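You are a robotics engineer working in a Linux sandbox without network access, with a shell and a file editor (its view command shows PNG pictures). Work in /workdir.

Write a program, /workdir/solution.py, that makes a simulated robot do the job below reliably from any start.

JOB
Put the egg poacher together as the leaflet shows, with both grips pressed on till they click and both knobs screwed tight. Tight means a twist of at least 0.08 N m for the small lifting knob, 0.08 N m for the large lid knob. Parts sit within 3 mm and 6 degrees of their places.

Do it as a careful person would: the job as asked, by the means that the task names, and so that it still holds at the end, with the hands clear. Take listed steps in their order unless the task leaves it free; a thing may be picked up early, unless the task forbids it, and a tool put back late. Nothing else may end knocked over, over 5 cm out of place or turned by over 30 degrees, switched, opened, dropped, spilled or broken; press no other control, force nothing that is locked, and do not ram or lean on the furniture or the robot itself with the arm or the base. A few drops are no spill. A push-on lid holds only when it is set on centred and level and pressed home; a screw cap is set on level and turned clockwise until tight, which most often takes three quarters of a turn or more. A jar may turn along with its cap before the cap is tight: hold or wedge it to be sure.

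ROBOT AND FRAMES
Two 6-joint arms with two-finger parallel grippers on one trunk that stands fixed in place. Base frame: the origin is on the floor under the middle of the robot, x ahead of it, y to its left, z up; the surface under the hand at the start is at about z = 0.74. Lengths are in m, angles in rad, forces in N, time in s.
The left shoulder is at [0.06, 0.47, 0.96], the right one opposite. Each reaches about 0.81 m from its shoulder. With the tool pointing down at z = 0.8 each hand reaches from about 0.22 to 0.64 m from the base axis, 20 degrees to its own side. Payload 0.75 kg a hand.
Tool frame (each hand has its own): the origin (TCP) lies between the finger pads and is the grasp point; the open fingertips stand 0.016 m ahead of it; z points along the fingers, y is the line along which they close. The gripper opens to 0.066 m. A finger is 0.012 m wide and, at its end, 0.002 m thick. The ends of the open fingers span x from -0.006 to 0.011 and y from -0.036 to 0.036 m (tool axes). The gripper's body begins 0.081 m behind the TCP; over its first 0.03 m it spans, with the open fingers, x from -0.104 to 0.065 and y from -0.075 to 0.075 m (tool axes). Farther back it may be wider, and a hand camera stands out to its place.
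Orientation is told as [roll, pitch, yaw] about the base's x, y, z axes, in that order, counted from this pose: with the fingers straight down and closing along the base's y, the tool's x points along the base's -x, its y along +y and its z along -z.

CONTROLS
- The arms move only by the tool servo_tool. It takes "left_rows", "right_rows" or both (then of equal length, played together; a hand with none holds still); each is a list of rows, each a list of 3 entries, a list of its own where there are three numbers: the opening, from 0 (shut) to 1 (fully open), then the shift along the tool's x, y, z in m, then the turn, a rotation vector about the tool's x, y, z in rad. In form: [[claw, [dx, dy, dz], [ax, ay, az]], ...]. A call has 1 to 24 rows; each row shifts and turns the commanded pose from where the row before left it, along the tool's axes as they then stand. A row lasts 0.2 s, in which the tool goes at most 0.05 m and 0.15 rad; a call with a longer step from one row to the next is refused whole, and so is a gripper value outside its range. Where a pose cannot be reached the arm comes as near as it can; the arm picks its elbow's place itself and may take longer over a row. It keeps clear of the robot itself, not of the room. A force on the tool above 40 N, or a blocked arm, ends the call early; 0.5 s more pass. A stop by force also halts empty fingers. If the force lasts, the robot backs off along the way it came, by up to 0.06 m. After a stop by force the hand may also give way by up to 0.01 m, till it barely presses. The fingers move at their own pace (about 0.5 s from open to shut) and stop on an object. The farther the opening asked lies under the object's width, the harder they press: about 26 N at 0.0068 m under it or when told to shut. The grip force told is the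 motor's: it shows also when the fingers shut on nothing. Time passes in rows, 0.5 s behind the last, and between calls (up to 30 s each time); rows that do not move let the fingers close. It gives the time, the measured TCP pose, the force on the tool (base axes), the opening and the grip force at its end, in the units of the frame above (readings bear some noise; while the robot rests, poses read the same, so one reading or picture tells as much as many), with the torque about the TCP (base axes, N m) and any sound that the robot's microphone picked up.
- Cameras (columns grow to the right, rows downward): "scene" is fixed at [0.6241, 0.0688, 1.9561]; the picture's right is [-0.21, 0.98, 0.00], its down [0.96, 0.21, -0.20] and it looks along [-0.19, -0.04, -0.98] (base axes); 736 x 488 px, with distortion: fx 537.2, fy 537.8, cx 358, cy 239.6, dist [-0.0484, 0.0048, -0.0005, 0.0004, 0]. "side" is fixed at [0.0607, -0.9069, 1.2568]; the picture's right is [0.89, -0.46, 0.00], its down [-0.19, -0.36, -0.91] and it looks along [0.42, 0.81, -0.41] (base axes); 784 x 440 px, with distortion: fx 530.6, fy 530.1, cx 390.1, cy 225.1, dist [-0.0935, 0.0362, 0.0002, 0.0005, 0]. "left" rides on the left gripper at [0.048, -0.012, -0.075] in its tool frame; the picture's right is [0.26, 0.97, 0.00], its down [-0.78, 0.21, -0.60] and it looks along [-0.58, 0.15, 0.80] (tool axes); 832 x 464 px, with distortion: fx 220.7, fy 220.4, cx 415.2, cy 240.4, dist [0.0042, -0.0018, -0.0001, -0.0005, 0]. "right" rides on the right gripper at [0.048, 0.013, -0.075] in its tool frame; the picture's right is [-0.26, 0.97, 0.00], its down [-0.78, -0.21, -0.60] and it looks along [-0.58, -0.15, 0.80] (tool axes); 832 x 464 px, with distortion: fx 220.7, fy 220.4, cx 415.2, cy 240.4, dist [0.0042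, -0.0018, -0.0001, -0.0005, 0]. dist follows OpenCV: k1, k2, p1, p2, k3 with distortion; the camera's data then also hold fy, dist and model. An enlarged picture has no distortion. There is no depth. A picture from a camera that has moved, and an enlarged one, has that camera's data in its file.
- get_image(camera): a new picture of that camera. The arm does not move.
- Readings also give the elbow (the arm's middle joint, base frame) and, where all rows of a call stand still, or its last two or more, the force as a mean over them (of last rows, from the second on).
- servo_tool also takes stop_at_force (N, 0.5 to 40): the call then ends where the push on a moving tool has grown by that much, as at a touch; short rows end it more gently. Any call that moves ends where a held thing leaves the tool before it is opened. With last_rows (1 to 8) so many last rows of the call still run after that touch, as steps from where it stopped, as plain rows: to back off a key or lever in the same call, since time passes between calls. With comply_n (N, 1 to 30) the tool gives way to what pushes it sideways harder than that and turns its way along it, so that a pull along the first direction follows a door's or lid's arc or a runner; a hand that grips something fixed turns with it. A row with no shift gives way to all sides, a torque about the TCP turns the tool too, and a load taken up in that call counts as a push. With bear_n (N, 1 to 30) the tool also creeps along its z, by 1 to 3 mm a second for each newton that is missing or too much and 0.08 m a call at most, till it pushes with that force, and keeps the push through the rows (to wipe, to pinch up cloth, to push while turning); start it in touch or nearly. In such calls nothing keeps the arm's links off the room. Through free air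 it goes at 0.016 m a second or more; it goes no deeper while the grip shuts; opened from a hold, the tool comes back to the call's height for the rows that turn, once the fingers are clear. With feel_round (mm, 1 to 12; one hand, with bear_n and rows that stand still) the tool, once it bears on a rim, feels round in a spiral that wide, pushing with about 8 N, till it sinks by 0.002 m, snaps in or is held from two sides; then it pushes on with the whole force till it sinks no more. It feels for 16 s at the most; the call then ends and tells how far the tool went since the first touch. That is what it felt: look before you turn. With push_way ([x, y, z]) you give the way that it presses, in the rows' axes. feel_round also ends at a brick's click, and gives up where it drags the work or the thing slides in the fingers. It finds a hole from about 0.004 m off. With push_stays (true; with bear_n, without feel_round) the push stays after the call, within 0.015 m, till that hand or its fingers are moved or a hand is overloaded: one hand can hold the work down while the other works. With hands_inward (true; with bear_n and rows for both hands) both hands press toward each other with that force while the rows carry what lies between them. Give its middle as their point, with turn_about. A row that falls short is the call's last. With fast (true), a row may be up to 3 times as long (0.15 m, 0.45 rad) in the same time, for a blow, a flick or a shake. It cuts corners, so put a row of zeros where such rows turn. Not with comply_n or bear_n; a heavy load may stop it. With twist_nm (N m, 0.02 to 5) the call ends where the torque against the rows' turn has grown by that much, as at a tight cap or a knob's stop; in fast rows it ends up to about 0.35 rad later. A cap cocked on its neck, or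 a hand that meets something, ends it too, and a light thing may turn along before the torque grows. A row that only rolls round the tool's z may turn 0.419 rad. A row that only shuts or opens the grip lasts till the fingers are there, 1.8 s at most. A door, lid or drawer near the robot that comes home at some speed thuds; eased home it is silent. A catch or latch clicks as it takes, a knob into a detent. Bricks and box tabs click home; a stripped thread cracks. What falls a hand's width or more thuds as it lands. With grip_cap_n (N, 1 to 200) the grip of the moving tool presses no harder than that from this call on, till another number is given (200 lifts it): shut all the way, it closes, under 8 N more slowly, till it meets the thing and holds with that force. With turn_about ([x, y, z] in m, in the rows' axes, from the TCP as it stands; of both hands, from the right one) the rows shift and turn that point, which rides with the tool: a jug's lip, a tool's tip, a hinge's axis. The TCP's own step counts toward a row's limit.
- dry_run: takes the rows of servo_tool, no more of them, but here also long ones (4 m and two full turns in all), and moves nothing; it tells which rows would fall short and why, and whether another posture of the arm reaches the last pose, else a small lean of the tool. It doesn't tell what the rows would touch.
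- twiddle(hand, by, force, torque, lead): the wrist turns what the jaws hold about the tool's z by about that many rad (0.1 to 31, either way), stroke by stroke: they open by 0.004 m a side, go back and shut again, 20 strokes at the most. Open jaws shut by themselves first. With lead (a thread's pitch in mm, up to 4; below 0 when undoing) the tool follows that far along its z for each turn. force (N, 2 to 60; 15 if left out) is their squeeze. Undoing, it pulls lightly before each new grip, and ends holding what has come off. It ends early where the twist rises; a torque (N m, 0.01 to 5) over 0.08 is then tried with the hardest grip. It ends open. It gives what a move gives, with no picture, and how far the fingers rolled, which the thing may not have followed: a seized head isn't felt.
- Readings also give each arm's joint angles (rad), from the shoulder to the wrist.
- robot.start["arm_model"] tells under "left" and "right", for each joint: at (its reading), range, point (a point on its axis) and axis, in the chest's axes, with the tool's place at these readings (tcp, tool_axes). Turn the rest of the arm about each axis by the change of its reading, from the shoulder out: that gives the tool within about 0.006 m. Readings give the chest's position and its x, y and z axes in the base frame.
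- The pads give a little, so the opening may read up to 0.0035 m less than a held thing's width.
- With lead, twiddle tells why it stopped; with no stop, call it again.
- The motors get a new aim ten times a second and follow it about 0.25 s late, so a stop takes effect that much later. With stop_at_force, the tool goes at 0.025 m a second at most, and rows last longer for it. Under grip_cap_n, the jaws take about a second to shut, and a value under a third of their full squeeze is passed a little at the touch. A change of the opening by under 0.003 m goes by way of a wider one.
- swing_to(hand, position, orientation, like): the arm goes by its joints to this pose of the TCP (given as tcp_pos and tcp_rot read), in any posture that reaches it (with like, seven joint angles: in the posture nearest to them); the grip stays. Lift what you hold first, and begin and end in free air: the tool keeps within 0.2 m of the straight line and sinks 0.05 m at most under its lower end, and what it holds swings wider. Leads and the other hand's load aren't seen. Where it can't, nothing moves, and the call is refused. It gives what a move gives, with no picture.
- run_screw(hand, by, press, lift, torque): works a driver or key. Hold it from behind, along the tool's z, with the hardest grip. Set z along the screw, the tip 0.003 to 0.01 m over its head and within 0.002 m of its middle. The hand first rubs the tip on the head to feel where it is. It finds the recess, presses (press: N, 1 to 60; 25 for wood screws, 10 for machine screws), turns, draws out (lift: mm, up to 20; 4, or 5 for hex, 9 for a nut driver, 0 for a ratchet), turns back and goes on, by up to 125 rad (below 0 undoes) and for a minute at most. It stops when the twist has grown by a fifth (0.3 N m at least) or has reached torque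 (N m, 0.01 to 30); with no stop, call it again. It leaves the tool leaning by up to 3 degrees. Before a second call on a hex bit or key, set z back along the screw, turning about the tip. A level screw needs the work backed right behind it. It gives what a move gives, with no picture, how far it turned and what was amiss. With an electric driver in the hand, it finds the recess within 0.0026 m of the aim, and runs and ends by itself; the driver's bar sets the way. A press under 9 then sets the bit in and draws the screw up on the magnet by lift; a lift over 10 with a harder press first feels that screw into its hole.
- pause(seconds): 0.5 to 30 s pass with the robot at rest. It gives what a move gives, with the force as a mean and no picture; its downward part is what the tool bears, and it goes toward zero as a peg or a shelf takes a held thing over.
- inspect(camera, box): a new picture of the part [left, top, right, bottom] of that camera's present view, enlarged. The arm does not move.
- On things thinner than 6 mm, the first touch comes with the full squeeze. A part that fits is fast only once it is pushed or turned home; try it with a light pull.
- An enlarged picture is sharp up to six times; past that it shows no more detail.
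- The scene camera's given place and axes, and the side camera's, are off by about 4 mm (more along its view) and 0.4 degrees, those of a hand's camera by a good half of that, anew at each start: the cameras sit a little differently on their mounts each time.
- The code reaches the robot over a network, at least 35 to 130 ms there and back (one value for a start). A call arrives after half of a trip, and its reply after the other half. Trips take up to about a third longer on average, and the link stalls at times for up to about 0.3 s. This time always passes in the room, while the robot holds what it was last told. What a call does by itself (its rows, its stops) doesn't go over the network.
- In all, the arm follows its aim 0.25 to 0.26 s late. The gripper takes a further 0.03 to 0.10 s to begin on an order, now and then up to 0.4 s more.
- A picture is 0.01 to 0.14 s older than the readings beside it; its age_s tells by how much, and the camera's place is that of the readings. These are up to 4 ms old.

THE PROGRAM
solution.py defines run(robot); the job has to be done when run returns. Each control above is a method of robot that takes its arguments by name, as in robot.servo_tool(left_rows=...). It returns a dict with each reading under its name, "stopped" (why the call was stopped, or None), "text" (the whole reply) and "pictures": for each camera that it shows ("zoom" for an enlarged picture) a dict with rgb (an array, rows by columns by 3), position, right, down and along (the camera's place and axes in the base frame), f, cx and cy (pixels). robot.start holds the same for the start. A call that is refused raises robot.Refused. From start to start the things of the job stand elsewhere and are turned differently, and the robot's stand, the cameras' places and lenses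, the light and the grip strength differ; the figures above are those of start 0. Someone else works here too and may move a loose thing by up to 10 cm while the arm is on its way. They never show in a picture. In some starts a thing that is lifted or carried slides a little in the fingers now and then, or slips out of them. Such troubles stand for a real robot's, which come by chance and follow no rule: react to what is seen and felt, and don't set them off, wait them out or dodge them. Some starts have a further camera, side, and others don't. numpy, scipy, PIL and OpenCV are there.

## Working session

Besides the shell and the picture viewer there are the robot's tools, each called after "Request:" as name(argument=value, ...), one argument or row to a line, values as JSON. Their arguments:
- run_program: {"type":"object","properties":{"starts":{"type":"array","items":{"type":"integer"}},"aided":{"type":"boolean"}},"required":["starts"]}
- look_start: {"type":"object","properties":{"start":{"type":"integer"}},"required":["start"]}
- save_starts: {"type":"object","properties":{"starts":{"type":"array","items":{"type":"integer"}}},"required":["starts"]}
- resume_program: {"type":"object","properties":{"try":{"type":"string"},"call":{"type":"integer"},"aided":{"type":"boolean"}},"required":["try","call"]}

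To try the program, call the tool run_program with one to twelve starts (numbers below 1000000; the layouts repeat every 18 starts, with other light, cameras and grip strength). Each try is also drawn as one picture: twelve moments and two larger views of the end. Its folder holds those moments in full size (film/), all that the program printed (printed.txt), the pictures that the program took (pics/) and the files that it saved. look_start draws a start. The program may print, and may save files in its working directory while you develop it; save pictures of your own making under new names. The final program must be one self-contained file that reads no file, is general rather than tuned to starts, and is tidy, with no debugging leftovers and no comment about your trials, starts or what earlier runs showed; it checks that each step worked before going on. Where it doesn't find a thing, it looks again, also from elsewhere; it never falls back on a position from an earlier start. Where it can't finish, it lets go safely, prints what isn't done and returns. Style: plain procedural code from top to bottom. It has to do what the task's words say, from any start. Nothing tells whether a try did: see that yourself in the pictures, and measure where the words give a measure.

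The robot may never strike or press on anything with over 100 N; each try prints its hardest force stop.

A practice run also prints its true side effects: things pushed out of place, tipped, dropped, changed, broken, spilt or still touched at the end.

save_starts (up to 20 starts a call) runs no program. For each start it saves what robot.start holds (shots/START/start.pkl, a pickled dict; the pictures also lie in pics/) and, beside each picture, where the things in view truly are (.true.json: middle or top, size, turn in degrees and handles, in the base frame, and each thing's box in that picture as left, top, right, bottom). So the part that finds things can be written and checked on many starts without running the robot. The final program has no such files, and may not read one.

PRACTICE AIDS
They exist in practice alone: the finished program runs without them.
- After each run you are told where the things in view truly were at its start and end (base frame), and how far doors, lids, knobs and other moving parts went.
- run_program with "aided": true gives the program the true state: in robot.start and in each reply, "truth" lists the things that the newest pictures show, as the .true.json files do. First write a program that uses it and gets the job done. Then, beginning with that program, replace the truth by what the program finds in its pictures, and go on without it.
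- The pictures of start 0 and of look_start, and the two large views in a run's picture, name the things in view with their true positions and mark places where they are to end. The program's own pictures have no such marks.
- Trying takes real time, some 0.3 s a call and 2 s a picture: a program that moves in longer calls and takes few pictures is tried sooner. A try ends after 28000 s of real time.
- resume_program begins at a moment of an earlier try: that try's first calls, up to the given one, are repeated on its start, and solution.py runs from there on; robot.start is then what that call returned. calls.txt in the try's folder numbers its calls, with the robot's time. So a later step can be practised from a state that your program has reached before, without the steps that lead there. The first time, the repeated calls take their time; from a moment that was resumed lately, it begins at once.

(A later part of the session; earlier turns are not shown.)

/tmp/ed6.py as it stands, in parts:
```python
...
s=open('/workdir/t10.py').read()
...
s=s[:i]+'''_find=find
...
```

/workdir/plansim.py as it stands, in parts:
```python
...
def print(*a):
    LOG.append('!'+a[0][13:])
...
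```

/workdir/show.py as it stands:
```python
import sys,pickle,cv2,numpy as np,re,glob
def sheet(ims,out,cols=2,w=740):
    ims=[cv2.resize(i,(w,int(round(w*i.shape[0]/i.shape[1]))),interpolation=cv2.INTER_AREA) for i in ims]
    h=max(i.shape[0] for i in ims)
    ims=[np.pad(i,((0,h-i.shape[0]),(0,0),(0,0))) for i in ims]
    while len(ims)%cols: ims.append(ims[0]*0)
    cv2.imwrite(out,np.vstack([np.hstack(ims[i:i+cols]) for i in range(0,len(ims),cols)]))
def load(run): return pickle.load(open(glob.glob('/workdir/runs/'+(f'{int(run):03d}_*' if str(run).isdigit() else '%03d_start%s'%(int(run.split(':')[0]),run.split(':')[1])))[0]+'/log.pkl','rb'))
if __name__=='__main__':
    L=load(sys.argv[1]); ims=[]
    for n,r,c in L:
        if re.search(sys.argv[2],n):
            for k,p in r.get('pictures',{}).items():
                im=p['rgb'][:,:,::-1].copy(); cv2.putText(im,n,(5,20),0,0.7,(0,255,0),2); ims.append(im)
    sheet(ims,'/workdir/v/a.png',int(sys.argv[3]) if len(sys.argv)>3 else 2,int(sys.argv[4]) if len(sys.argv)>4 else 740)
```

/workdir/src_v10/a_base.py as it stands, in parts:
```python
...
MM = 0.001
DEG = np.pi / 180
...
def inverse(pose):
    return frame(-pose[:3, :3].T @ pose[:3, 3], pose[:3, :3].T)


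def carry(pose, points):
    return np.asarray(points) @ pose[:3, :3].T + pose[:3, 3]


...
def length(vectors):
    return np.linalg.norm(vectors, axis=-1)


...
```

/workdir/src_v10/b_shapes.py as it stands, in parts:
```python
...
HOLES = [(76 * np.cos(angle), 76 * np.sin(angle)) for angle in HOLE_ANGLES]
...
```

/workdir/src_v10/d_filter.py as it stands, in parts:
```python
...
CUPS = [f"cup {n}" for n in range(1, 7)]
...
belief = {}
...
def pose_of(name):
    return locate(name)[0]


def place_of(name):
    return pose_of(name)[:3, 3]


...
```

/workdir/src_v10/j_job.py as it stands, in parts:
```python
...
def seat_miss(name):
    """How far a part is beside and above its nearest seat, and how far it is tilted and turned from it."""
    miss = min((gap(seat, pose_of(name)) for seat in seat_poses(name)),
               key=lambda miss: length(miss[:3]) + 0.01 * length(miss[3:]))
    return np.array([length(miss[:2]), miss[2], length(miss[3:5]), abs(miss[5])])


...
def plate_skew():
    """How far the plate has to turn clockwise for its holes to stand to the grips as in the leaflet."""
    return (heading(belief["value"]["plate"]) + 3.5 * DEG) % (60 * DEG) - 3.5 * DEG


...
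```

```bash
cd /workdir && cat src/e_vision.py src/h_find.py
```

```text
# ---------------------------------------------------------------- fitting outlines to pictures

WAYS = 8
MISFIT, POOR_FIT, GOOD_FIT = 0.42, 0.5, 0.88
NUDGED = np.array([4 * MM, 4 * MM, 2 * MM, 2 * DEG, 2 * DEG, 4 * DEG])
RANDOM = np.random.default_rng(0)


def camera_pose(picture):
    axes = Rotation.from_matrix(np.c_[picture["right"], picture["down"], picture["along"]]).as_matrix()
    return frame(picture["position"], axes)


def make_shot(camera, picture):
    image = cv2.GaussianBlur(np.float32(picture["rgb"]), (0, 0), 0.8)
    red, green, blue = np.moveaxis(image + 4, 2, 0)
    tints = {"yellow": np.clip((np.log(green / blue) - 1.5 * np.abs(np.log(red / green)) - 0.14) / 0.2, 0, 1),
             "red": np.clip((0.66 - green / red) / 0.12, 0, 1) * np.clip((blue / green - 0.62) / 0.12, 0, 1),
             "grey": np.clip((blue / red - 0.62) / 0.24, 0, 0.5), "light": 3 * np.log(red)}
    return {"camera": camera if camera == "scene" else camera + " camera", "image": image, "tints": tints,
            "focal": np.array([picture["f"], picture.get("fy", picture["f"])]),
            "centre": np.array([picture["cx"], picture["cy"]]), "dist": np.array(picture.get("dist", np.zeros(5))),
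            "size": np.array(image.shape[1::-1])}


def project(shot, points):
    """Pixels of points in the camera's frame."""
    x, y = np.clip(points[..., :2] / np.maximum(points[..., 2:], 1e-4), -2.5, 2.5).T
    k1, k2, p1, p2, k3 = shot["dist"]
    r2 = np.minimum(x * x + y * y, 1.2 * np.sum((shot["size"] / 2 / shot["focal"]) ** 2))
    scale = 1 + r2 * (k1 + r2 * (k2 + r2 * k3))
    bent = [x * scale + 2 * p1 * x * y + p2 * (r2 + 2 * x * x), y * scale + 2 * p2 * x * y + p1 * (r2 + 2 * y * y)]
    return np.array(bent).T * shot["focal"] + shot["centre"]


def inside(shot, pixels, border=4):
    return np.all((pixels >= border) & (pixels < shot["size"] - border), -1)


def sample(image, pixels):
    pixels = np.float32(pixels)
    return cv2.remap(image, pixels[..., 0], pixels[..., 1], cv2.INTER_LINEAR, borderMode=cv2.BORDER_REPLICATE)


def scenery():
    """Pose, its slope and shape of all that can show in a picture."""
    forms = {name: SHAPES[KIND[name]] for name in known()}
    forms.update({hand: fingers(belief["reading"][hand + "_grip_width"]) for hand in HANDS})
    return {name: (*locate(name), form) for name, form in forms.items()}


def arm_balls(hand, joints, tool):
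    """Middles and radii of balls that enclose an arm and its hand, all but the fingers."""
    points = arm_chain(hand, joints)[0]
    links = np.r_[np.linspace(points[1], points[2], 7), np.linspace(points[2], points[3], 7)]
    body = [(0, y, -0.075) for y in (-0.06, -0.03, 0, 0.03, 0.06)] + [(0.045, 0, -0.075)]
    body += [(x, 0, -0.11) for x in (-0.085, -0.045, 0)] + [(0, 0, -0.15)]
    return np.r_[links, carry(tool, body)], np.repeat([0.055, 0.034, 0.045], [14, 9, 1])


def hidden_by_arms(shot, scene, eye, points):
    hidden = np.zeros(len(points), bool)
    rays = points - eye
    for hand in HANDS:
        middles, radii = arm_balls(hand, belief["joints"][hand], scene[hand][0])
        if shot["camera"] == hand + " camera":
            middles, radii = middles[:14], radii[:14]
        nearest = np.clip(rays @ (middles - eye).T / np.sum(rays ** 2, 1)[:, None], 0, 1)
        hidden |= np.any(length(eye + nearest[..., None] * rays[:, None] - middles) < radii, 1)
    return hidden


def visible_lines(shot, names):
    """For each name, the points of its lines that should show in the picture, in its own frame."""
    scene, camera = scenery(), pose_of(shot["camera"])
    eye, lines = camera[:3, 3], {}
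    for name in names:
        pose, _, form = scene[name]
        own_eye = carry(inverse(pose), eye)
        middle = carry(inverse(camera) @ pose, form["middle"])
        spacing = 6 * max(middle[2], 0.07) / shot["focal"][0]
        points, ways, outs, outline = shape_lines(form, own_eye, spacing)
        seen = carry(inverse(camera) @ pose, points)
        keep = np.flatnonzero((seen[:, 2] > 0.02) & inside(shot, project(shot, seen)))
        keep = keep[~shape_hides(form, own_eye, points[keep] + 0.4 * MM * outs[keep])]
        for other, (other_pose, _, other_form) in scene.items():
            if other not in (name, "board") and len(keep):
                spots = carry(inverse(other_pose) @ pose, points[keep] + 1.5 * MM * unit(own_eye - points[keep]))
                keep = keep[~shape_hides(other_form, carry(inverse(other_pose), eye), spots,
                                         1.2 * MM if other in HANDS else -1.5 * MM)]
        keep = keep[~hidden_by_arms(shot, scene, eye, carry(pose, points[keep]))]
        if len(keep) >= 6:
            lines[name] = {"points": points[keep], "ways": ways[keep], "outs": outs[keep], "outline": outline[keep],
                           "tint": form["tint"], "share": len(keep) / len(points)}
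    return lines


def draw_lines(shot, lines):
    """Adds to the lines their pixels and normals as now believed, and how the pixels move with the thing."""
    camera, camera_slope = locate(shot["camera"])
    for name, line in lines.items():
        pose, slope = locate(name)
        view = inverse(camera) @ pose
        seen = carry(view, line["points"])
        pixels = project(shot, seen)
        flow = np.stack([(project(shot, seen + 1e-5 * axis) - pixels) / 1e-5 for axis in camera[:3, :3]], 2)
        along, out = (np.einsum("nij,nj->ni", flow, line[key] @ pose[:3, :3].T) for key in ("ways", "outs"))
        normals = unit(along[:, ::-1] * [1, -1])
        normals *= np.where(np.sum(normals * out, 1) < 0, -1, 1)[:, None]
        arms = line["points"] @ pose[:3, :3].T
        flow = np.dstack([flow, np.cross(arms[:, None], flow)])
        line.update(pixels=pixels, normals=normals, flow=flow, across=np.einsum("ni,nij->nj", normals, flow),
                    slope=slope - lever(pose[:3, 3] - camera[:3, 3]) @ camera_slope,
                    noise=np.hypot(0.45, 0.15 * MM * shot["focal"][0] / np.maximum(seen[:, 2], 0.02)))


def edge_maps(shot):
    """For each of WAYS directions, how clearly each pixel lies on an edge that faces that way (0 to 255)."""
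    if "edges" not in shot:
        image = shot["image"]
        soft = cv2.GaussianBlur(image, (0, 0), 2.5)
        light = soft.mean(2, keepdims=True) + 20
        dx, dy = (cv2.Sobel(image - 0.7 * soft, -1, *order, scale=1 / 8) / light for order in ((1, 0), (0, 1)))
        xx, xy, yy = np.sum(dx * dx, 2), np.sum(dx * dy, 2), np.sum(dy * dy, 2)
        total = xx + yy + 1e-9
        strength = 255 * total / (total + 0.04 ** 2)
        shot["edges"] = [np.uint8(strength * np.clip((float(np.cos(a)) * (xx - yy) + float(np.sin(a)) * 2 * xy)
                                                     / total * 2.2 - 1.1, 0, 1))
                         for a in np.arange(WAYS) * 2 * np.pi / WAYS]
    return shot["edges"]


def near_edge_maps(shot, reach):
    size = 2 * int(reach) + 1
    return np.array([cv2.blur(cv2.dilate(edges, np.ones((size, size), np.uint8)), (size, size))
                     for edges in edge_maps(shot)])


def line_scores(shot, maps, pixels, normals, tint, outline, reach):
    """How well each point of each trial placing (trials by points by 2) lies on an edge of the right kind."""
    def index(spots):
        spots = np.clip(np.rint(spots), 0, shot["size"] - 1).astype(np.int32)
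        return spots[..., 1], spots[..., 0]

    ways = np.rint(np.arctan2(normals[..., 1], normals[..., 0]) * WAYS / np.pi).astype(int) % WAYS
    scores = maps[(ways, *index(pixels))] / np.float32(255)
    if tint:
        step = (reach + 1) * normals
        fall = shot["tints"][tint][index(pixels - step)] - shot["tints"][tint][index(pixels + step)]
        scores = scores + fall.clip(-1, 1) * outline
    return scores * inside(shot, pixels, 1)


def edge_profiles(shot, line, reach):
    """Looks across each point of a line, in half pixels; gives where the edges lie, how strong and how clear."""
    steps = np.arange(-reach - 1.5, reach + 1.6, 0.5)
    spots = line["pixels"][:, None] + steps[:, None] * line["normals"][:, None]
    along = line["normals"][:, None, ::-1] * [1.5, -1.5]
    before, middle, after = (sample(shot["image"], spots + k * along) for k in (-1, 0, 1))
    colours = (before + middle + after) / 3
    light = colours.mean((1, 2))[:, None] + 20
    change = length(colours[:, 2:] - colours[:, :-2]) / light
    sideways, trust = length(after - before)[:, 2:-2] / 3 / light, 1
    if line["tint"] == "red":
        # A red part ends where the red ends; an edge with bright red beyond it is only that of its shaded side.
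        red = sample(shot["tints"]["red"], spots) * line["outline"][:, None]
        glow = red * colours[..., 0]
        beyond = np.pad(glow, ((0, 0), (0, 3)), "edge")[:, 7:] / (np.percentile(glow, 95) + 1)
        trust = 1 - 0.85 * np.clip((beyond - 0.3) / 0.15, 0, 1)
        change = np.hypot(change, 0.08 * (red[:, 2:] - red[:, :-2]))
    low, peak, high = change[:, :-2], change[:, 1:-1], change[:, 2:]
    clear = trust * peak ** 2 / (peak ** 2 + 0.04 ** 2) * (peak >= low) * (peak > high) * (sideways < 0.6 * peak)
    return steps[2:-2] + 0.25 * np.clip((high - low) / np.maximum(2 * peak - low - high, 1e-9), -1, 1), peak, clear


def doubtful_modes(lines):
    """The changes of the belief, each of one standard deviation, that move the lines most, and by how many pixels."""
    values, vectors = eigh(belief["cov"], driver="ev")
    root = vectors * np.sqrt(values.clip(0))
    moves = np.concatenate([line["across"] @ (line["slope"] @ root) for line in lines.values()])
    modes = eigh(moves.T @ moves, driver="ev")[1]
    sizes = np.percentile(np.abs(moves @ modes), 97, axis=0) + 1e-9
    chosen = np.argsort(-sizes)[:np.clip(np.sum(sizes > 0.7), 1, 14)]
    return root @ modes[:, chosen], sizes[chosen]


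def search_widely(shot, lines, modes, sizes):
    """Tries many mixtures of the modes, from coarse to fine, and returns the one that fits the picture best."""
    picks = {name: RANDOM.permutation(len(line["pixels"]))[:max(360 // len(lines), 40)] for name, line in lines.items()}
    flows = {name: np.float32(line["flow"][picks[name]] @ (line["slope"] @ modes)) for name, line in lines.items()}
    trials = np.r_[np.zeros((1, len(sizes))), 1.2 * RANDOM.standard_normal((1500, len(sizes)))]
    reach = np.clip(sizes.max() / 2, 2, 16)
    for _ in range(int(np.log(reach) / np.log(1.6)) + 2):
        maps = near_edge_maps(shot, reach)
        scores = np.hstack([line_scores(shot, maps, np.float32(line["pixels"][picks[name]])
                                        + np.moveaxis(flows[name] @ np.float32(trials.T), 2, 0),
                                        np.float32(line["normals"][picks[name]]), line["tint"],
                                        line["outline"][picks[name]], reach) for name, line in lines.items()])
        best = trials[np.argsort(0.004 * np.sum(trials ** 2, 1) - scores.mean(1))[:40]]
        steps = np.minimum(reach / sizes / np.sqrt(len(sizes)) * 1.5, 0.6)
        trials = np.r_[best, np.repeat(best, 14, 0) + steps * RANDOM.standard_normal((560, len(sizes)))]
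        reach = max(reach / 1.6, 1)
    return best[0]


def search_nearby(shot, lines, modes, sizes, mixture):
    """Lets many mixtures near the one that is drawn slide onto their nearest edges, and returns the best."""
    across = np.concatenate([line["across"] @ line["slope"] @ modes for line in lines.values()])
    noise = np.concatenate([line["noise"] for line in lines.values()])
    places, _, clear = map(np.concatenate, zip(*(edge_profiles(shot, line, 18) for line in lines.values())))
    below = np.maximum.accumulate(np.where(clear > 0.3, places, -99), 1)
    above = np.minimum.accumulate(np.where(clear > 0.3, places, 99)[:, ::-1], 1)[:, ::-1]
    nearest, clear = np.where(places - below < above - places, below, above), cv2.dilate(clear, np.ones((1, 7)))
    trials = mixture + RANDOM.standard_normal((120, len(sizes))) * np.minimum(6 / sizes, 1.2) * RANDOM.random((120, 1))
    trials[0] = mixture
    for reach in (5, 4, 3, 2, 1.5, 1):
        moved = trials @ across.T - across @ mixture
        index = np.arange(len(across)), np.clip(np.rint(2 * moved).astype(int) + places.shape[1] // 2, 0,
                                                places.shape[1] - 1)
        misses = nearest[index] - moved
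        weights = 1 / (1 + (misses / np.maximum(reach, 2 * noise)) ** 2) ** 2
        normal = (weights[:, None] * across.T) @ across + 4 * np.eye(len(sizes))
        trials = trials + np.linalg.solve(normal, ((weights * misses) @ across - 4 * trials)[..., None])[..., 0]
    return trials[np.argmax(np.sum(weights * clear[index], 1) - 0.5 * np.sum(trials ** 2, 1))]


def line_equations(shot, line, reach):
    """The normal equations for a small change of the thing's pose that lays its lines on the picture's edges."""
    places, peak, clear = edge_profiles(shot, line, reach)
    pick = np.arange(len(places)), np.argmax(clear * peak ** 0.3 * np.exp(-0.7 * (places / reach) ** 2), 1)
    misses, clear, noise = places[pick], clear[pick], line["noise"]
    weights = clear * inside(shot, line["pixels"]) / (1 + (misses / np.maximum(2 * noise, reach / 2.5)) ** 2) ** 2
    line["on edge"] = (clear > 0.3) & (np.abs(misses) < 2.5 * noise)
    weights = weights / noise ** 2 / (2 + weights.sum() / 40)
    return line["across"].T @ (weights[:, None] * line["across"]), line["across"].T @ (weights * misses)


def fit_lines(shot, names):
    """Fits the named things to a picture, updates the belief with those that fit, and returns their lines."""
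    prior = belief["value"]
    lines = visible_lines(shot, names)
    if not lines:
        return lines
    draw_lines(shot, lines)
    modes, sizes = doubtful_modes(lines)
    mixture = search_widely(shot, lines, modes, sizes) if sizes.max() > 3 else 0 * sizes
    belief["value"] = changed(prior, modes @ mixture)
    draw_lines(shot, lines)
    change = modes @ search_nearby(shot, lines, modes, sizes, mixture)
    belief["value"] = changed(prior, change)
    lines = visible_lines(shot, names)
    for count, reach in enumerate((3, 2.5, 2.5, 2.5)):
        draw_lines(shot, lines)
        equations = {name: line_equations(shot, line, reach) for name, line in lines.items()}
        used = [name for name in lines if count == 0 or lines[name]["on edge"].mean() >= POOR_FIT]
        if not used:
            belief["value"] = prior
            return lines
        slope = np.concatenate([lines[name]["slope"] for name in used])
        weight = block_diag(*[equations[name][0] for name in used])
        gain = filter_gain(slope, weight)
        change = gain @ (np.concatenate([equations[name][1] for name in used]) + weight @ slope @ change)
        belief["value"] = changed(prior, change)
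    filter_narrow(gain, slope, weight)
    return lines


def fit_of(name, *views, unseen=0.0):
    """The share of the lines of a part, and of what it carries, that lie on edges."""
< truncated lines 270-276 >
... fits the picture; the belief stays as it is."""
    before = snapshot()
    fit, value = measure(name, fit_lines(shot, [name, *riders(name)])), belief["value"][name]
    recall(before)
    return fit, value


def observe(shot, names):
    """Like fit_lines, but a part that fits clearly better a little way off is taken to have shifted."""
    before = snapshot()
    lines = fit_lines(shot, names)
    after, shifts = snapshot(), {}
    for name in [name for name in THINGS if name in lines and fit_of(name, lines, unseen=1) < 0.75]:
        holder = belief["holder"][name]
        if holder in THINGS and name in FASTENED or any(name in riders(base) for base in shifts):
            continue
        stray = NUDGED if holder != "pan" and (holder or name in LARGE[1:]) else 2 * LOOSE
        doubt(name, 2 * SLIDING if holder in HANDS else stray)
        fit, value = try_fit(shot, name)
        likely = holder != "plate" or length(value[:2, 3] - belief["value"][name][:2, 3]) < 5 * MM
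        if likely and fit > max(fit_of(name, lines) + 0.12, 0.65):
            shifts[name] = value, stray
        recall(after)
    if not shifts:
        return lines
    recall(before)
    for name, (value, stray) in shifts.items():
        belief["value"][name] = value
        doubt(name, stray / 2)
    return fit_lines(shot, names)


# ---------------------------------------------------------------- finding the parts

YAWS = {"board": np.arange(-6, 6.1, 0.5), "pan": range(-90, 90, 2), "plate": range(-30, 30, 2), "lid": range(1),
        "grip": range(-90, 90, 5), "cup": range(0, 360, 5), "small knob": range(1), "large knob": range(1)}

# The tilts (degrees) in which a part that has fallen over looks different from above.
FALLEN = {"grip": [90], "cup": [164, 58, -58], "small knob": [90, 180], "large knob": [90, 180]}

# Where the left hand stands for each new look (the right one opposite), and the cameras that look.
LOOKOUTS = [((0.1, 0.2, 1.08), ["scene"]), ((0.28, 0.42, 1.08), ["scene", *HANDS]), ((0.42, 0.2, 1.02), HANDS)]


def placings(shot, kind, poses, span, step, taken=()):
    """Slides a part's outline over the picture around each pose; returns where each fits best, the best first."""
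    form, camera, found = SHAPES[kind], pose_of(shot["camera"]), []
    shifts = grid(*2 * [np.arange(-span, span + step / 2, step)])
    distance = np.median([length(pose[:3, 3] - camera[:3, 3]) for pose in poses])
    reach = max(0.6 * step * shot["focal"][0] / distance, 1)
    maps = near_edge_maps(shot, reach)
    for pose in poses:
        view = inverse(camera) @ pose
        eye, middle = inverse(view)[:3, 3], carry(view, form["middle"])
        lines = shape_lines(form, eye, min(form["radius"] / 7, 0.017))
        shown = ~shape_hides(form, eye, lines[0] + 0.4 * MM * lines[2])
        points, ways, outs, outline = (part[shown] for part in lines)
        pixels, along, out = (project(shot, carry(view, points + MM * way)) for way in (0, ways, outs))
        normals = unit((along - pixels)[:, ::-1] * [1, -1])
        normals *= np.sign(np.sum(normals * (out - pixels), 1))[:, None]
        moves = project(shot, middle + shifts @ camera[:3, :3]) - project(shot, middle)
        scores = (line_scores(shot, maps, pixels + moves[:, None], normals, form["tint"], outline, reach) - 0.2).sum(1)
        scores[in_line(shot, carry(pose, form["middle"]) + shifts, taken, 0.7 * form["radius"])] = 0
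        found.append((scores.max(), shifted(pose, shifts[scores.argmax()])))
    return [pose for _, pose in sorted(found, key=lambda pair: -pair[0])]


def along_sight(shot, place, height):
    """The point at this height that lies in line with the place, seen from the camera."""
    ray = place - place_of(shot["camera"])
    return place + ray * (height - place[2]) / ray[2]


def in_line(shot, points, places, within):
    """Which points the camera sees within this distance of one of the places."""
    eye = place_of(shot["camera"])
    misses = length(np.cross((points - eye)[..., None, :], unit(np.reshape(places, (-1, 3)) - eye)))
    return np.any(misses < within, -1)


def turned_about_middle(kind, pose, vector):
    middle = frame(SHAPES[kind]["middle"])
    return nudged(pose @ middle, np.r_[0, 0, 0, vector]) @ inverse(middle)


def spun(kind, pose, skip):
    """The pose turned about the part's middle in all ways that make it look different."""
    axis, yaws = (pose[:3, 2], YAWS[kind]) if tilt(pose) < TIPPED else (UP, range(0, 360, 5))
    return [turned_about_middle(kind, pose, yaw * DEG * axis) for yaw in yaws[::skip]]


def on_table(pose):
    """Whether a part can lie here: on the table, and not among the drawings of the leaflet."""
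    x, y, _ = pose[:3, 3] - place_of("board")
    return abs(y) < ROOM_WIDTH and (x < LEAFLET_FOOT or abs(y) > LEAFLET_WIDTH / 2)


def candidates(overview, name, taken):
    """Poses where a part may be, the likeliest first."""
    kind, size, found = KIND[name], SHAPES[KIND[name]]["radius"], []
    skip = {"board": 1, "pan": 45, "plate": 8, "grip": 4}.get(kind, 99)
    tiles = grid(np.arange(0.27, 0.8, 0.12), np.arange(-0.6, 0.61, 0.12), TABLE_Z if kind == "board" else BOARD_Z)
    poses = [pose for tile in tiles if abs(tile[1]) < 0.66 - size for pose in spun(kind, frame(tile), skip)]
    for pose in placings(overview, kind, poses, 0.06, 5 * MM, taken):
        apart = all(length(pose[:3, 3] - other[:3, 3]) > 0.03 for other in found)
        if len(found) < 5 and apart and (name == "board" or on_table(pose)):
            found.append(pose)
    if name in belief["lost"]:
        x, y, _ = belief["lost"][name][:3, 3]
        poses = [pose for z in (0.01, 0.035, 0.06) for lean in grid(*2 * [(-0.22, 0, 0.22)])
                 for pose in spun(kind, frame([x, y, BOARD_Z + z], turn(lean)), skip // 2)]
        found.insert(0, placings(overview, kind, poses, 0.09, 4 * MM, [] if name in LARGE else taken)[0])
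    return found


def footing(shot, name, pose):
    """The pose moved along the line of sight until the part is borne all round, and how uneven the ground is."""
    heights, points = relief(standing(name), -1), SURFACES[KIND[name]] @ pose[:3, :3].T
    x, y, _ = (points - pose[:3, :3] @ SHAPES[KIND[name]]["middle"]).T
    for height in np.arange(TABLE_Z + 0.15, TABLE_Z - MM / 2, -MM) - points[:, 2].min():
        place = along_sight(shot, pose[:3, 3], height)
        borne = points[:, 2] + height < heights[cells(points + place)] + MM / 2
        sides = np.sort(np.arctan2(y[borne], x[borne]))
        if borne.any() and np.diff(sides, append=sides[0] + 2 * np.pi).max() < 210 * DEG:
            break
    foot = place + points[points[:, 2] < points[:, 2].min() + 5 * MM + 0.2 * SHAPES[KIND[name]]["radius"]]
    floors = np.append(heights[cells(foot + 4 * MM * unit(foot - foot.mean(0)))], foot[:, 2].min())
    middle = heights[cells(foot.mean(0) + 7 * MM * unit((foot - foot.mean(0)) * [1, 1, 0]))]
    steady = floors.max() - MM < min(foot[:, 2].min(), middle.min())
    return frame(place, pose[:3, :3]), 0 if steady else min(np.ptp(floors), 0.045)


def lean_spread(name, step):
    return DEG + min(0.5 * step / SHAPES[KIND[name]]["radius"], 14 * DEG)


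def believe_seen(camera, name, pose, lean, depth):
    """Believes in a part where a camera shows it, but for its lean and its distance from that camera."""
    seen, slack = inverse(pose_of(camera)) @ pose, max(1.5 * MM, SHAPES[KIND[name]]["radius"] / 100)
    believe(name, seen, np.zeros(6), camera)
    belief["cov"][SLOT[name], SLOT[name]][:3, :3] += np.outer(*2 * [depth * unit(seen[:3, 3])])
    hand_over(name, None, [slack, slack, slack, 0, 0, 0])
    turns = lever(-pose[:3, :3] @ SHAPES[KIND[name]]["middle"])[:, 3:] * [lean, lean, 3 * DEG]
    belief["cov"][SLOT[name], SLOT[name]] += turns @ turns.T


def colour_fit(shot, name, pose):
    """1 if the picture has the part's colour where it would lie, and down to 0.4 if it has not."""
    tint, middle = SHAPES[KIND[name]]["tint"], middle_of(name, pose)
    points = carry(inverse(pose_of(shot["camera"])), middle + 0.7 * (carry(pose, SURFACES[KIND[name]]) - middle))
    return min(0.4 + 1.2 * np.mean(sample(shot["tints"][tint], project(shot, points)[None]) > 0.3), 1) if tint else 1


def match(shot, name, guess):
    """Tries the ways in which a part may lie near the guess; returns the best fit and its pose."""
    kind, before, best = KIND[name], snapshot(), (0, guess)
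    for tip in [0] + FALLEN.get(kind, []):
        pose = turned_about_middle(kind, level(guess), -tip * DEG * level(guess)[:3, 1]) if tip else guess
        for skip, span, stride in ((3, 15 * MM, 2.5 * MM), (1, 1.2 * MM, 0.6 * MM)):
            rested, step = footing(shot, name, pose)
            pose = placings(shot, kind, spun(kind, pose if name in LARGE else rested, skip), span, stride)[0]
            believe_seen(shot["camera"], name, pose, lean_spread(name, step), 0.012)
            fit, pose = try_fit(shot, name)
            recall(before)
        fit *= colour_fit(shot, name, pose)
        if fit > best[0] + 0.04 * (kind != "grip"):
            best = fit, pose
        if fit > GOOD_FIT + 0.1 * (kind == "grip"):
            break
    return best


def other_ways(shot, name):
    """Poses that look much like a part's own, but with the cup's tab, knob's foot or grip's slot pointing elsewhere."""
    kind, pose, found = KIND[name], pose_of(name), []
    if name not in CUPS:
        return [turned_about_middle(kind, pose, np.pi * pose[:3, 0] if name in KNOBS else np.pi / 2 * pose[:3, 1])]
    for other in placings(shot, kind, spun(kind, pose, 1), 0, 1.5 * MM):
        if len(found) < 5 and all(length(gap(other, kept)[3:]) > 22 * DEG for kept in found):
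            found.append(other)
    return [other for other in found if length(gap(pose, other)[3:]) > 6 * DEG]


def tab_fit(name, view):
    """The share of the lines of a cup's tab that lie on edges; the less of it shows, the nearer to a half."""
    found = view[name]["on edge"][view[name]["points"][:, 2] > 30 * MM] if name in view else []
    return (np.sum(found) + 3) / (len(found) + 6)


def try_turned(shot, name):
    """Takes one of a part's other ways if that fits the picture better."""
    pose, before = pose_of(name), snapshot()
    measure, margin = (tab_fit, 0.2) if name in CUPS else (fit_of, 0.08)
    doubt(name, NUDGED * (name in GRIPS))
    best, kept = try_fit(shot, name, measure)[0] + margin, before
    for other in other_ways(shot, name) if best < 0.98 else []:
        belief["value"][name] = before["value"][name] @ inverse(pose) @ other
        fit = try_fit(shot, name, measure)[0]
        dbg("  other", name, "%.2f %.2f" % (best, fit), np.round(gap(pose, other)[3:] / DEG), round(tilt(pose) / DEG))
        if fit > best:
            best, kept = fit, snapshot()
    recall(kept)


def find(camera, overview, name, best=0.6):
    """Looks closely at the likely places of a part, and believes in the one that fits best, if one fits."""
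    size, found, found_in = SHAPES[KIND[name]]["radius"], None, None
    taken = [middle_of(other) for other in known() if other != name
             and (KIND[other] == KIND[name] or {name, other} <= {*LARGE} or {name, other} <= {*FASTENED})
             and other not in riders(name)]
    for guess in candidates(overview, name, taken):
        shot = overview if name == "board" else close_up(camera, name, guess)
        fit, pose = match(shot, name, guess)
        dbg("  cand", name, "%.2f" % fit, np.round(pose[:3, 3] / MM), round(tilt(pose) / DEG))
        if fit > best and (name in LARGE or not in_line(shot, middle_of(name, pose), taken, size / 2)):
            best, found, found_in = fit, pose, shot
        if best > (GOOD_FIT if name in belief["lost"] else 0.78):
            break
    if found is not None:
        if name in known(LARGE):
            period = {"pan": np.pi, "plate": np.pi / 3, "lid": DEG}[name]
            found = found @ frame(axes=turn_z(period * round((heading(pose_of(name)) - heading(found)) / period)))
        rested, step = footing(overview, name, found)
        flat, flat_step = footing(overview, name, level(found))
        believe_seen(overview["camera"], name, rested, lean_spread(name, step), 0.1)
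        if flat_step < MM and tilt(found) < 4 * DEG:
            filter_update(locate(name)[1][2:5], gap(rested, flat)[2:5], [0.3 * MM, 0.1 * DEG, 0.1 * DEG])
        else:
            filter_update(locate(name)[1][2:3], np.zeros(1), [MM + step / 3])
        if name in CUPS:
            try_turned(found_in, name)
    dbg("find", name, "%.2f" % best, None if found is None else (np.round(place_of(name) / MM), round(heading(pose_of(name)) / DEG), round(tilt(found) / DEG), round(step / MM)))


def confirm(overview, name):
    """Looks closely at a loose part, and seeks it anew if it does not fit where it was last seen."""
    doubt(name, LOOSE)
    shot = close_up("scene", name, pose_of(name))
    if name in CUPS:
        try_turned(shot, name)
    fit, pose = try_fit(shot, name)
    fit *= colour_fit(shot, name, pose)
    if fit < 0.72:
        find("scene", overview, name, max(fit + 0.1, 0.7))


def survey(*needed):
    """Finds, with the arms out of the way, the parts that are missing or not where they were last seen."""
    for place, cameras in LOOKOUTS:
        for hand in HANDS:
            park(hand, place)
        for camera in cameras:
            overview = look(camera)
            for name in sorted(THINGS, key=lambda name: (name not in THINGS[:4], name in known())):
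                if name not in known():
                    if name == "board" or "board" in known():
                        find(camera, overview, name)
                elif camera == "scene" and name != "board" and not belief["holder"][name]:
                    confirm(overview, name)
        if len(known(needed)) == len(needed):
            return
    raise Mishap("cannot see the " + ", ".join(name for name in needed if name not in known()))


def slot_faces(shot, name):
    """For each long face of a grip that a picture shows well: its outward normal, and how clearly a slot is in it.

    The face looks different just inside and just outside each end of a slot.
    """
    pose, middle, faces = pose_of(name), SHAPES["grip"]["middle"], []
    view = inverse(pose_of(shot["camera"])) @ pose
    for out in np.array([(13, 0, 0), (-13, 0, 0), (0, 0, 11), (0, 0, -11)]) * MM:
        across = np.linspace(-6, 6, 25)[:, None] * MM * np.cross(unit(out), [0, 1, 0])
        pixels = project(shot, carry(view, middle + out + across + grid([0], (-0.025, -0.017, 0.017, 0.025))[:, None]))
        if unit(out) @ unit((inverse(view)[:3, 3] - middle - out) * [1, 0, 1]) > 0.3 and inside(shot, pixels).all():
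            light = np.log(sample(cv2.blur(shot["image"][..., 0], (3, 3)), pixels) + 8)
            darker = light[[0, 3]] - light[[1, 2]]
            faces.append((pose[:3, :3] @ unit(out), np.min(darker.max(1) - np.median(darker, 1))))
    return faces
```

```bash
cd /workdir && cat > t19.py <<'E'
from dev import *
for r in sorted(glob.glob('runs/%s'%sys.argv[1])):
  for ck in ('fit_lid','fit_knoblargeknob','check_all'):
    try: belief.update(pickle.load(open(r+'/ck_%s.pkl'%ck,'rb'))['belief'])
    except Exception as e: continue
    P=inverse(pose_of('pan')); H=np.array(HOLES)
    d=[length(H-carry(P,place_of(c))[:2]/MM).min() for c in CUPS]
    print(r[5:],ck[:9],'plate %.1f skew %.1f'%(seat_miss('plate')[0]/MM,plate_skew()/DEG),'c/pl',np.round([seat_miss(c)[0]/MM for c in CUPS],1),'c/pan',np.round(d,1),'turn',np.round([seat_miss(c)[3]/DEG for c in CUPS],1))
E
python3 t19.py 031_start420995; python3 t19.py 032_start491238; python3 t19.py 032_start79678; cat devtail.py | head -70; cat d.sh
```

```text
031_start420995 fit_lid plate 0.7 skew -0.4 c/pl [0.6 0.8 1.1 0.8 2.  0.6] c/pan [1.6 1.3 0.9 2.  2.6 0.7] turn [0.6 0.1 0.2 0.3 0.3 0.3]
031_start420995 fit_knobl plate 0.7 skew -0.3 c/pl [0.6 0.8 1.1 1.  1.9 0.6] c/pan [1.6 1.3 0.9 2.1 2.6 0.7] turn [0.6 0.1 0.1 5.7 0.3 0.4]
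031_start420995 check_all plate 0.7 skew -0.4 c/pl [0.6 0.7 1.  1.1 2.  0.6] c/pan [1.6 1.2 0.9 2.2 2.6 0.7] turn [0.6 0.1 0.2 8.3 0.4 0.4]
032_start491238 fit_lid plate 1.3 skew 1.1 c/pl [0.9 0.7 1.4 0.9 2.1 0.9] c/pan [0.9 0.8 1.6 2.3 4.2 3.5] turn [0.8 0.1 0.4 1.9 0.2 0.8]
032_start491238 fit_knobl plate 1.2 skew 1.1 c/pl [0.9 0.8 1.5 0.9 1.4 0.9] c/pan [1.  0.8 1.7 2.3 3.5 3.5] turn [0.8 0.2 0.2 1.9 0.2 0.8]
032_start491238 check_all plate 1.0 skew 1.0 c/pl [0.9 0.8 1.5 0.9 0.8 1. ] c/pan [0.7 0.9 1.4 1.7 2.3 3.4] turn [0.8 0.1 0.2 1.8 0.  0.9]
032_start79678 fit_lid plate 1.5 skew -0.6 c/pl [1.  0.9 0.5 0.8 1.  2.2] c/pan [0.4 1.  0.7 3.  2.6 3.5] turn [1.6 0.4 1.5 0.4 0.6 0. ]
032_start79678 fit_knobl plate 1.5 skew -0.6 c/pl [1.  0.9 0.5 0.8 1.  2.2] c/pan [0.4 1.  0.7 2.9 2.5 3.4] turn [1.7 0.4 1.6 0.5 0.6 0.1]
032_start79678 check_all plate 1.4 skew -0.6 c/pl [1.  0.9 0.5 0.9 1.  2.1] c/pan [0.3 1.  0.7 2.9 2.5 3.4] turn [1.7 0.4 1.6 0.3 0.6 0.1]


# ---- development wrapper
import pickle, time, traceback, os, copy
np.set_printoptions(precision=2, suppress=True, linewidth=200)
UN = np.repeat([MM, DEG], 3)
DEV = {"n": 0, "truth": []}
TK={'poaching pan':'pan','cup plate':'plate','poaching cup':'cup','poacher lid':'lid','pan grip':'grip','small lifting knob':'small knob','large lid knob':'large knob','long beech board':'board'}
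def dbg(*a):
    with open("dbg.txt", "a") as f: print("[%d %.0fs]" % (DEV["n"], belief["reading"]["time_s"] if belief else 0), *a, file=f)
def _pack(r):
    r = dict(r)
    if r.get("pictures"): r["pictures"] = {k: dict(p, rgb=cv2.imencode(".png", p["rgb"])[1]) for k, p in r["pictures"].items()}
    return r
class Proxy:
    def __init__(s, robot):
        s.robot, s.start, s.Refused = robot, robot.start, robot.Refused
        s.f = open("rec.pkl", "wb"); pickle.dump(("start", {}, _pack(robot.start)), s.f)
    def __getattr__(s, name):
        def call(**kw):
            DEV["n"] += 1
            r = getattr(s.robot, name)(**kw)
            pickle.dump((name, kw, _pack(r)), s.f); s.f.flush()
            extra = [x for x in r["text"].split("\n") if not x.startswith(("left_", "right_", "chest", "time", "taken", "left joints allow", "right joints allow", "stops so far", "stopped")) and "of its own" not in x]
            if extra or r["stopped"]: dbg("  >>", name, r["stopped"], extra)
            if r.get("pictures") and "truth" in r: DEV["truth"] = r["truth"]
            return r
        return call
def truth_init(truth):
    for t in truth:
        n = [n for n in THINGS if KIND[n] == TK[t['name']] and n not in belief["value"]][0]
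        R = turn_z((t['yaw']+90*('board' in t['name']))*DEG) @ turn([0, np.pi/2*(t['tilt'] == 90), 0]); loose = 0 < t['tilt'] < 80
        T = frame(np.array(t['centre']) - R @ UP*t['size'][2]/2, R)
        if t['tilt'] == 0: T[2, 3] = t['foot_top_z'][0]
        believe(n, T, [1*MM+loose*4*MM]*2+[(3 if loose else 0.3)*MM]+[(5 if loose else 0.1)*DEG]*2+[1*DEG])
def rep(tag,h,n,goal): dbg(tag,'d',np.round(gap(goal,pose_of(n))/UN,1),'F',belief['reading'][h+'_force'],belief['reading'][h+'_ft_torque'],'w',grip_width(h))
def zoomat(cam,p,size):
    robot=drive['robot']
    if cam not in DEV: DEV[cam]=robot.get_image(camera=cam)['pictures'][cam]
    pic=DEV[cam]; sh=make_shot('scene',pic); q=carry(inverse(camera_pose(pic)),p); c=project(sh,q); r=size/q[2]*sh['focal'][0]*np.array([1.5,1])
    robot.inspect(camera=cam,box=[int(x) for x in np.r_[np.maximum(c-r,0),np.minimum(c+r,sh['size'])]])
def calibrate(robot):
    start_belief(robot.start); start_drive(robot); truth_init(robot.start['truth'])
    for h in HANDS: observe(make_shot(h,robot.start['pictures'][h]),THINGS[1:]+[h])
    for h in HANDS: park(h)
    for h in HANDS:
        for p,y in(([0.4,0.3,0.92],0.6),([0.42,0.2,0.9],-2.0)):
            travel(h,tool_pose(np.array(p)*[1,SIDE[h],1],y*SIDE[h]),0.9); glance(h)
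        park(h)
def checkpoint(name):
    state = dict(belief={k: v for k, v in belief.items() if k != "reading"}, drive={k: v for k, v in drive.items() if k != "robot"})
    pickle.dump(state, open("ck_%s.pkl" % name, "wb")); dbg("CHECKPOINT", name, "call", DEV["n"])
def restore(robot, path, n=0):
    DEV["n"] = n
    state = pickle.load(open(path, "rb")); belief["missed"] = set(); belief["felt"] = {}; belief.update(state["belief"], reading=robot.start); drive.update(state["drive"], robot=robot); take_reading(robot.start)
def save_overlay(shot, lines, label):
    im = np.uint8(255*(shot['image'][:, :, ::-1]/255).clip(0, 1)**0.75).copy()
    for n, l in lines.items():
        for p, w in zip(l['pixels'], l['on edge']):
            cv2.circle(im, tuple(np.int32(p*16)), 10, (0, 255, 0) if w > 0.25 else (255, 0, 255), -1, cv2.LINE_AA, 4)
    os.makedirs("ov", exist_ok=True); cv2.imwrite("ov/%03d.jpg" % DEV["n"], im, [1, 92])
_observe = observe
def observe(shot, names):
    before = {n: pose_of(n) for n in names}; L = _observe(shot, names)
    dbg("  obs", shot["camera"][:5].strip() + "Z" * (not shot["dist"].any()), "; ".join("%s %.2f/%d" % (n, l["on edge"].mean(), 10*l["share"]) + (" d%s" % np.round(gap(before[n], pose_of(n))/UN, 1) if np.abs(gap(before[n], pose_of(n))/UN).max() > 0.8 else "") for n, l in L.items()))
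    save_overlay(shot, L, "")
    return L
_persist = persist
def persist(step, *names):
    dbg("STEP", step.__name__, *names); checkpoint("%s%s" % (step.__name__, "".join(names).replace(" ", "")))
#!/bin/bash
# d.sh 014:1 [dir]: compact debug log;  K=regex keeps only those things in obs lines
sed -E 's/ +/ /g; s/\[ /[/g; s/ \]/]/g; s/ camera//; s/(cup|grip) ([0-9])/\1\2/g; s/small knob/sk/g; s/large knob/lk/g; s/-0\.([] ])/0\1/g; s/([0-9])\.([] ])/\1\2/g' ${2:-/workdir/runs}/${1/:/_start}/dbg.txt | grep -v CHECKPOINT | python3 -c "
import sys,re,os
K=os.environ.get('K','.')
for l in sys.stdin:
    m=re.match(r'(.* obs \w+ )(.*)',l)
    if m: l=m[1]+'; '.join(p for p in m[2].split('; ') if re.match(K,p))
    print(l.rstrip()[:240])
" 2>/dev/null
```

```bash
cd /workdir && K='cup4|lid' ./d.sh 031:420995 | awk '/STEP fit_lid/{f=1} f' | cut -c1-170 | grep -v "obs [a-zA-Z]* $" | head -70
```

```text
[505 731s] STEP fit_lid
[505 731s] PLAN lid right cost 0.6 pitch 35
[507 736s] obs sceneZ lid 0.96/6
[508 736s] obs right lid 0.74/4
[510 738s] obs sceneZ lid 0.96/7
[511 738s] obs right lid 0.67/4
[514 742s] lift [0 0 20]
[516 743s] obs sceneZ lid 0.97/6
[517 743s] obs right lid 0.79/3
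[517 743s] inhand [-0.83 -0.03 0.69 0.13 -0.73 0.3] 0.0214
[519 749s] obs sceneZ lid 0.90/6
[520 749s] obs right lid 0.75/3; cup4 0.93/0
[522 751s] obs sceneZ lid 0.90/6; cup4 0.90/1
[523 751s] obs right lid 0.77/3; cup4 0.94/0
[531 759s] lined d [0.6 -0.3 7.1 0 -0.5 0.2] F [-4.1, -3.6, -3.5] [-0.05, 0.02, 0.07] w 0.0214
[532 760s] enter d [0.2 0 6.1 0.1 -0.2 -0.4] F [-3.3, -3.6, -2.2] [-0.12, 0.03, 0.04] w 0.0214
[533 761s] enter d [-0.2 -0.2 3.6 0 0 -0.3] F [-5.2, -5.5, -3.1] [-0.05, 0.0, 0.04] w 0.0214
[534 762s] push3 d [0.2 -0.7 0.3 -0.3 0 -0.3] F [2.1, 0.8, -1.5] [-0.13, 0.11, 0.01] w 0.0214
[535 762s] obs sceneZ lid 0.88/6; cup4 0.71/1 d[1.2 -1.6 -0.1 -0.5 0.7 4.8]
[536 762s] obs right lid 0.77/3; cup4 0.83/2 d[-1.4 1.5 0.3 1.4 0.5 1.3]
[536 762s] seated d [0.3 -0.5 0.4 0.1 -0.2 -0.5] F [2.1, 0.8, -1.5] [-0.13, 0.11, 0.01] w 0.0214
[539 767s] obs sceneZ lid 0.90/7
[540 767s] obs right lid 0.77/4 d[-0.1 0.1 -0.8 0.3 0.2 -0.2]
[540 767s] MISS lid [0.6 0.34 0.27 0.81]
[540 767s] STEP fit_knob lk
[540 767s] PLAN lk right cost 0.6 pitch 35
[542 771s] obs right lid 0.75/4; cup4 0.82/1
[543 771s] other lk 0.86 0.36 [180 1 0] 0
[543 771s] obs rightZ
[545 774s] obs right lid 0.93/3
[546 774s] other lk 0.90 0.46 [180 1 0] 0
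[546 774s] obs rightZ
[548 777s] lift [0 0 20]
[550 778s] obs right lid 0.88/2
[550 778s] inhand [-0.09 0.01 1.51 0.36 0.28 0.8] 0.0378
[552 783s] obs sceneZ lid 0.78/6
[553 783s] obs right lid 0.76/4
[555 785s] obs sceneZ lid 0.79/6
[556 785s] obs right lid 0.75/3; cup4 1.00/0
[557 785s] obs rightZ lid 0.78/2 d[0 -0.1 -0.1 0 0 -0.8]
[559 788s] lined d [0.7 -0.4 12.8 0.2 0 -0.1] F [0.5, -1.7, 0.1] [0.06, -0.02, 0.03] w 0.0378
[560 789s] enter d [0.4 -0.1 6.9 0.1 0 -0.1] F [1.9, 0.2, 1.6] [-0.1, 0.06, 0.03] w 0.0378
[561 790s] push4 d [-1 -0.5 3 -0.4 0.2 -0.2] F [1.9, 1.0, 4.0] [0.09, 0.17, 0.02] w 0.0378
[562 790s] obs sceneZ lid 0.79/6 d[-0.9 -0.6 0 0 0 -0.1]
[563 790s] obs right lid 0.76/3; cup4 0.85/1
[564 790s] obs rightZ lid 0.80/2 d[0 0.1 -0.1 0 0 -0.8]
[564 790s] seated d [0 0.2 3.3 -0.2 0 1.6] F [1.9, 1.0, 4.0] [0.09, 0.17, 0.02] w 0.0378
[567 794s] obs sceneZ lid 0.77/6; cup4 0.80/0
[568 794s] obs right lid 0.78/3 d[0 0 0.1 0 0 1.1]
[568 794s] MISS lk [0.39 2.87 0.19 0.11]
[568 794s] STROKES left [45 9.43 -100.57]
[571 802s] obs sceneZ lid 0.77/6; cup4 0.94/6 d[0 0 0 -0.3 -0.6 1]
[572 802s] obs left lid 0.78/3
[577 816s] stroke 110 of 110 [-7.1, 4.4, 0.9] [-0.11, -0.01, 0.11] 0.0377
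[578 816s] obs sceneZ lid 0.72/6; cup4 0.88/6
[579 816s] obs left lid 0.78/3
[579 816s] gap 2.91 base [1.05 0.19 0.14 1.64] pan [-0.05 0.05 -0.03]
[581 828s] stroke 110 of 110 [-7.9, 4.6, 0.7] [-0.15, 0.03, 0.09] 0.0386
[582 828s] obs sceneZ lid 0.85/6 d[1.6 -0.8 0.1 0 0 -0.1]; cup4 0.87/5
[583 828s] obs left lid 0.76/3
[583 828s] gap 2.56 base [1.39 0.14 0.19 1.73] pan [0.03 0.06 0.16]
[585 840s] stroke 111 of 110 [-6.4, 3.4, 1.1] [-0.09, -0.2, 0.13] 0.0385
[586 840s] obs sceneZ lid 0.65/6 d[-1.9 1.7 -0.1 0 0.1 -0.2]; cup4 0.88/5
[587 840s] obs left lid 0.79/3
[587 840s] gap 2.28 base [1.25 0.12 0.15 2.02] pan [-0.05 0.01 0.14]
[589 851s] stroke 111 of 110 [-8.1, 4.2, -0.1] [-0.13, -0.02, 0.11] 0.0378
[590 851s] obs sceneZ lid 0.80/6 d[0.9 -1.7 -0.1 0 0 -0.3]; cup4 0.88/5
[591 851s] obs left lid 0.78/3
[591 851s] gap 1.96 base [1.23 0.12 0.18 2.66] pan [0.03 0.02 0.05]
[593 862s] stroke 110 of 110 [-5.5, 2.0, 2.2] [-0.11, 0.0, 0.03] 0.0381
```

```bash
cd /workdir && cat raw.py | head -30; K='cup4|lid' ./d.sh 031:420995 | tail -5; K='cup4' ./d.sh 031:420995 | awk '/STEP fit_lid/{exit} {print}' | tail -8
```

```text
"""raw.py cols width gamma RUN:start:call,call ... -> v/a.png"""
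import sys,pickle,cv2,os,numpy as np
from show import sheet
if os.path.exists('v/a.png'): os.remove('v/a.png')
ims=[]
for a in sys.argv[4:]:
    r,s,cs=a.split(':'); cs=[int(c) for c in cs.split(',')]; f=open(f'runs/{r}_start{s}/rec.pkl','rb')
    for i in range(max(cs)+1):
        n,kw,rep=pickle.load(f)
        if i in cs:
            im=np.uint8(255*(cv2.imdecode(list(rep['pictures'].values())[0]['rgb'],1)[:,:,::-1]/255)**float(sys.argv[3])).copy()
            cv2.putText(im,f'{r}:{s}:{i}',(5,22),0,0.8,(0,255,0),2); ims.append(im)
sheet(ims,'v/a.png',int(sys.argv[1]),int(sys.argv[2]))
[622 930s] gap 0.19 base [1.5 0.09 0.18 4.15] pan [-0.52 0.19 0.09]
[623 933s] STEP check_all
[625 936s] obs sceneZ lid 0.79/8; cup4 0.95/8
[625 936s] FINAL plate [0.6 -0.1 0.1 0.4]; lid [1.5 0.1 0.2 4.2]; grip1 [0.2 0.7 0.6 0.3]; grip2 [0.5 0.1 1.1 0.3]; cup1 [0.6 0 0.2 0.6]; cup2 [0.8 0.1 0.2 0.1]; cup3 [1 0.2 0.3 0.2]; cup4 [1.1 0.1 0.7 8.3]; cup5 [2 0.3 0.1 0.3]; cup6 [0.6 
[625 936s] END real 1574 cpu 107
[498 726s] enter d [-0.9 -0.8 1.5 -0.3 0.2 0.3] F [-4.7, -3.9, -0.3] [0.05, -0.04, 0.05] w 0.003
[499 728s] push2 d [-0.2 1 0.3 0 0.1 0.3] F [-0.2, -0.2, 3.7] [-0.01, 0.03, -0.03] w 0.003
[500 728s] obs sceneZ cup4 1.00/0
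[501 728s] obs right cup4 0.99/2
[501 728s] seated d [-0.2 1.1 0.3 0.1 0.3 0.1] F [-0.2, -0.2, 3.7] [-0.01, 0.03, -0.03] w 0.003
[504 731s] obs sceneZ
[505 731s] obs right cup4 1.00/1
[505 731s] MISS cup5 [1.97 0.14 0.21 0.29]
```

```bash
cd /workdir && python3 raw.py 2 760 0.8 031:420995:504,571,625,505; ls runs/031_start420995/ov | tail -3
```

```text
621.jpg
622.jpg
625.jpg
```

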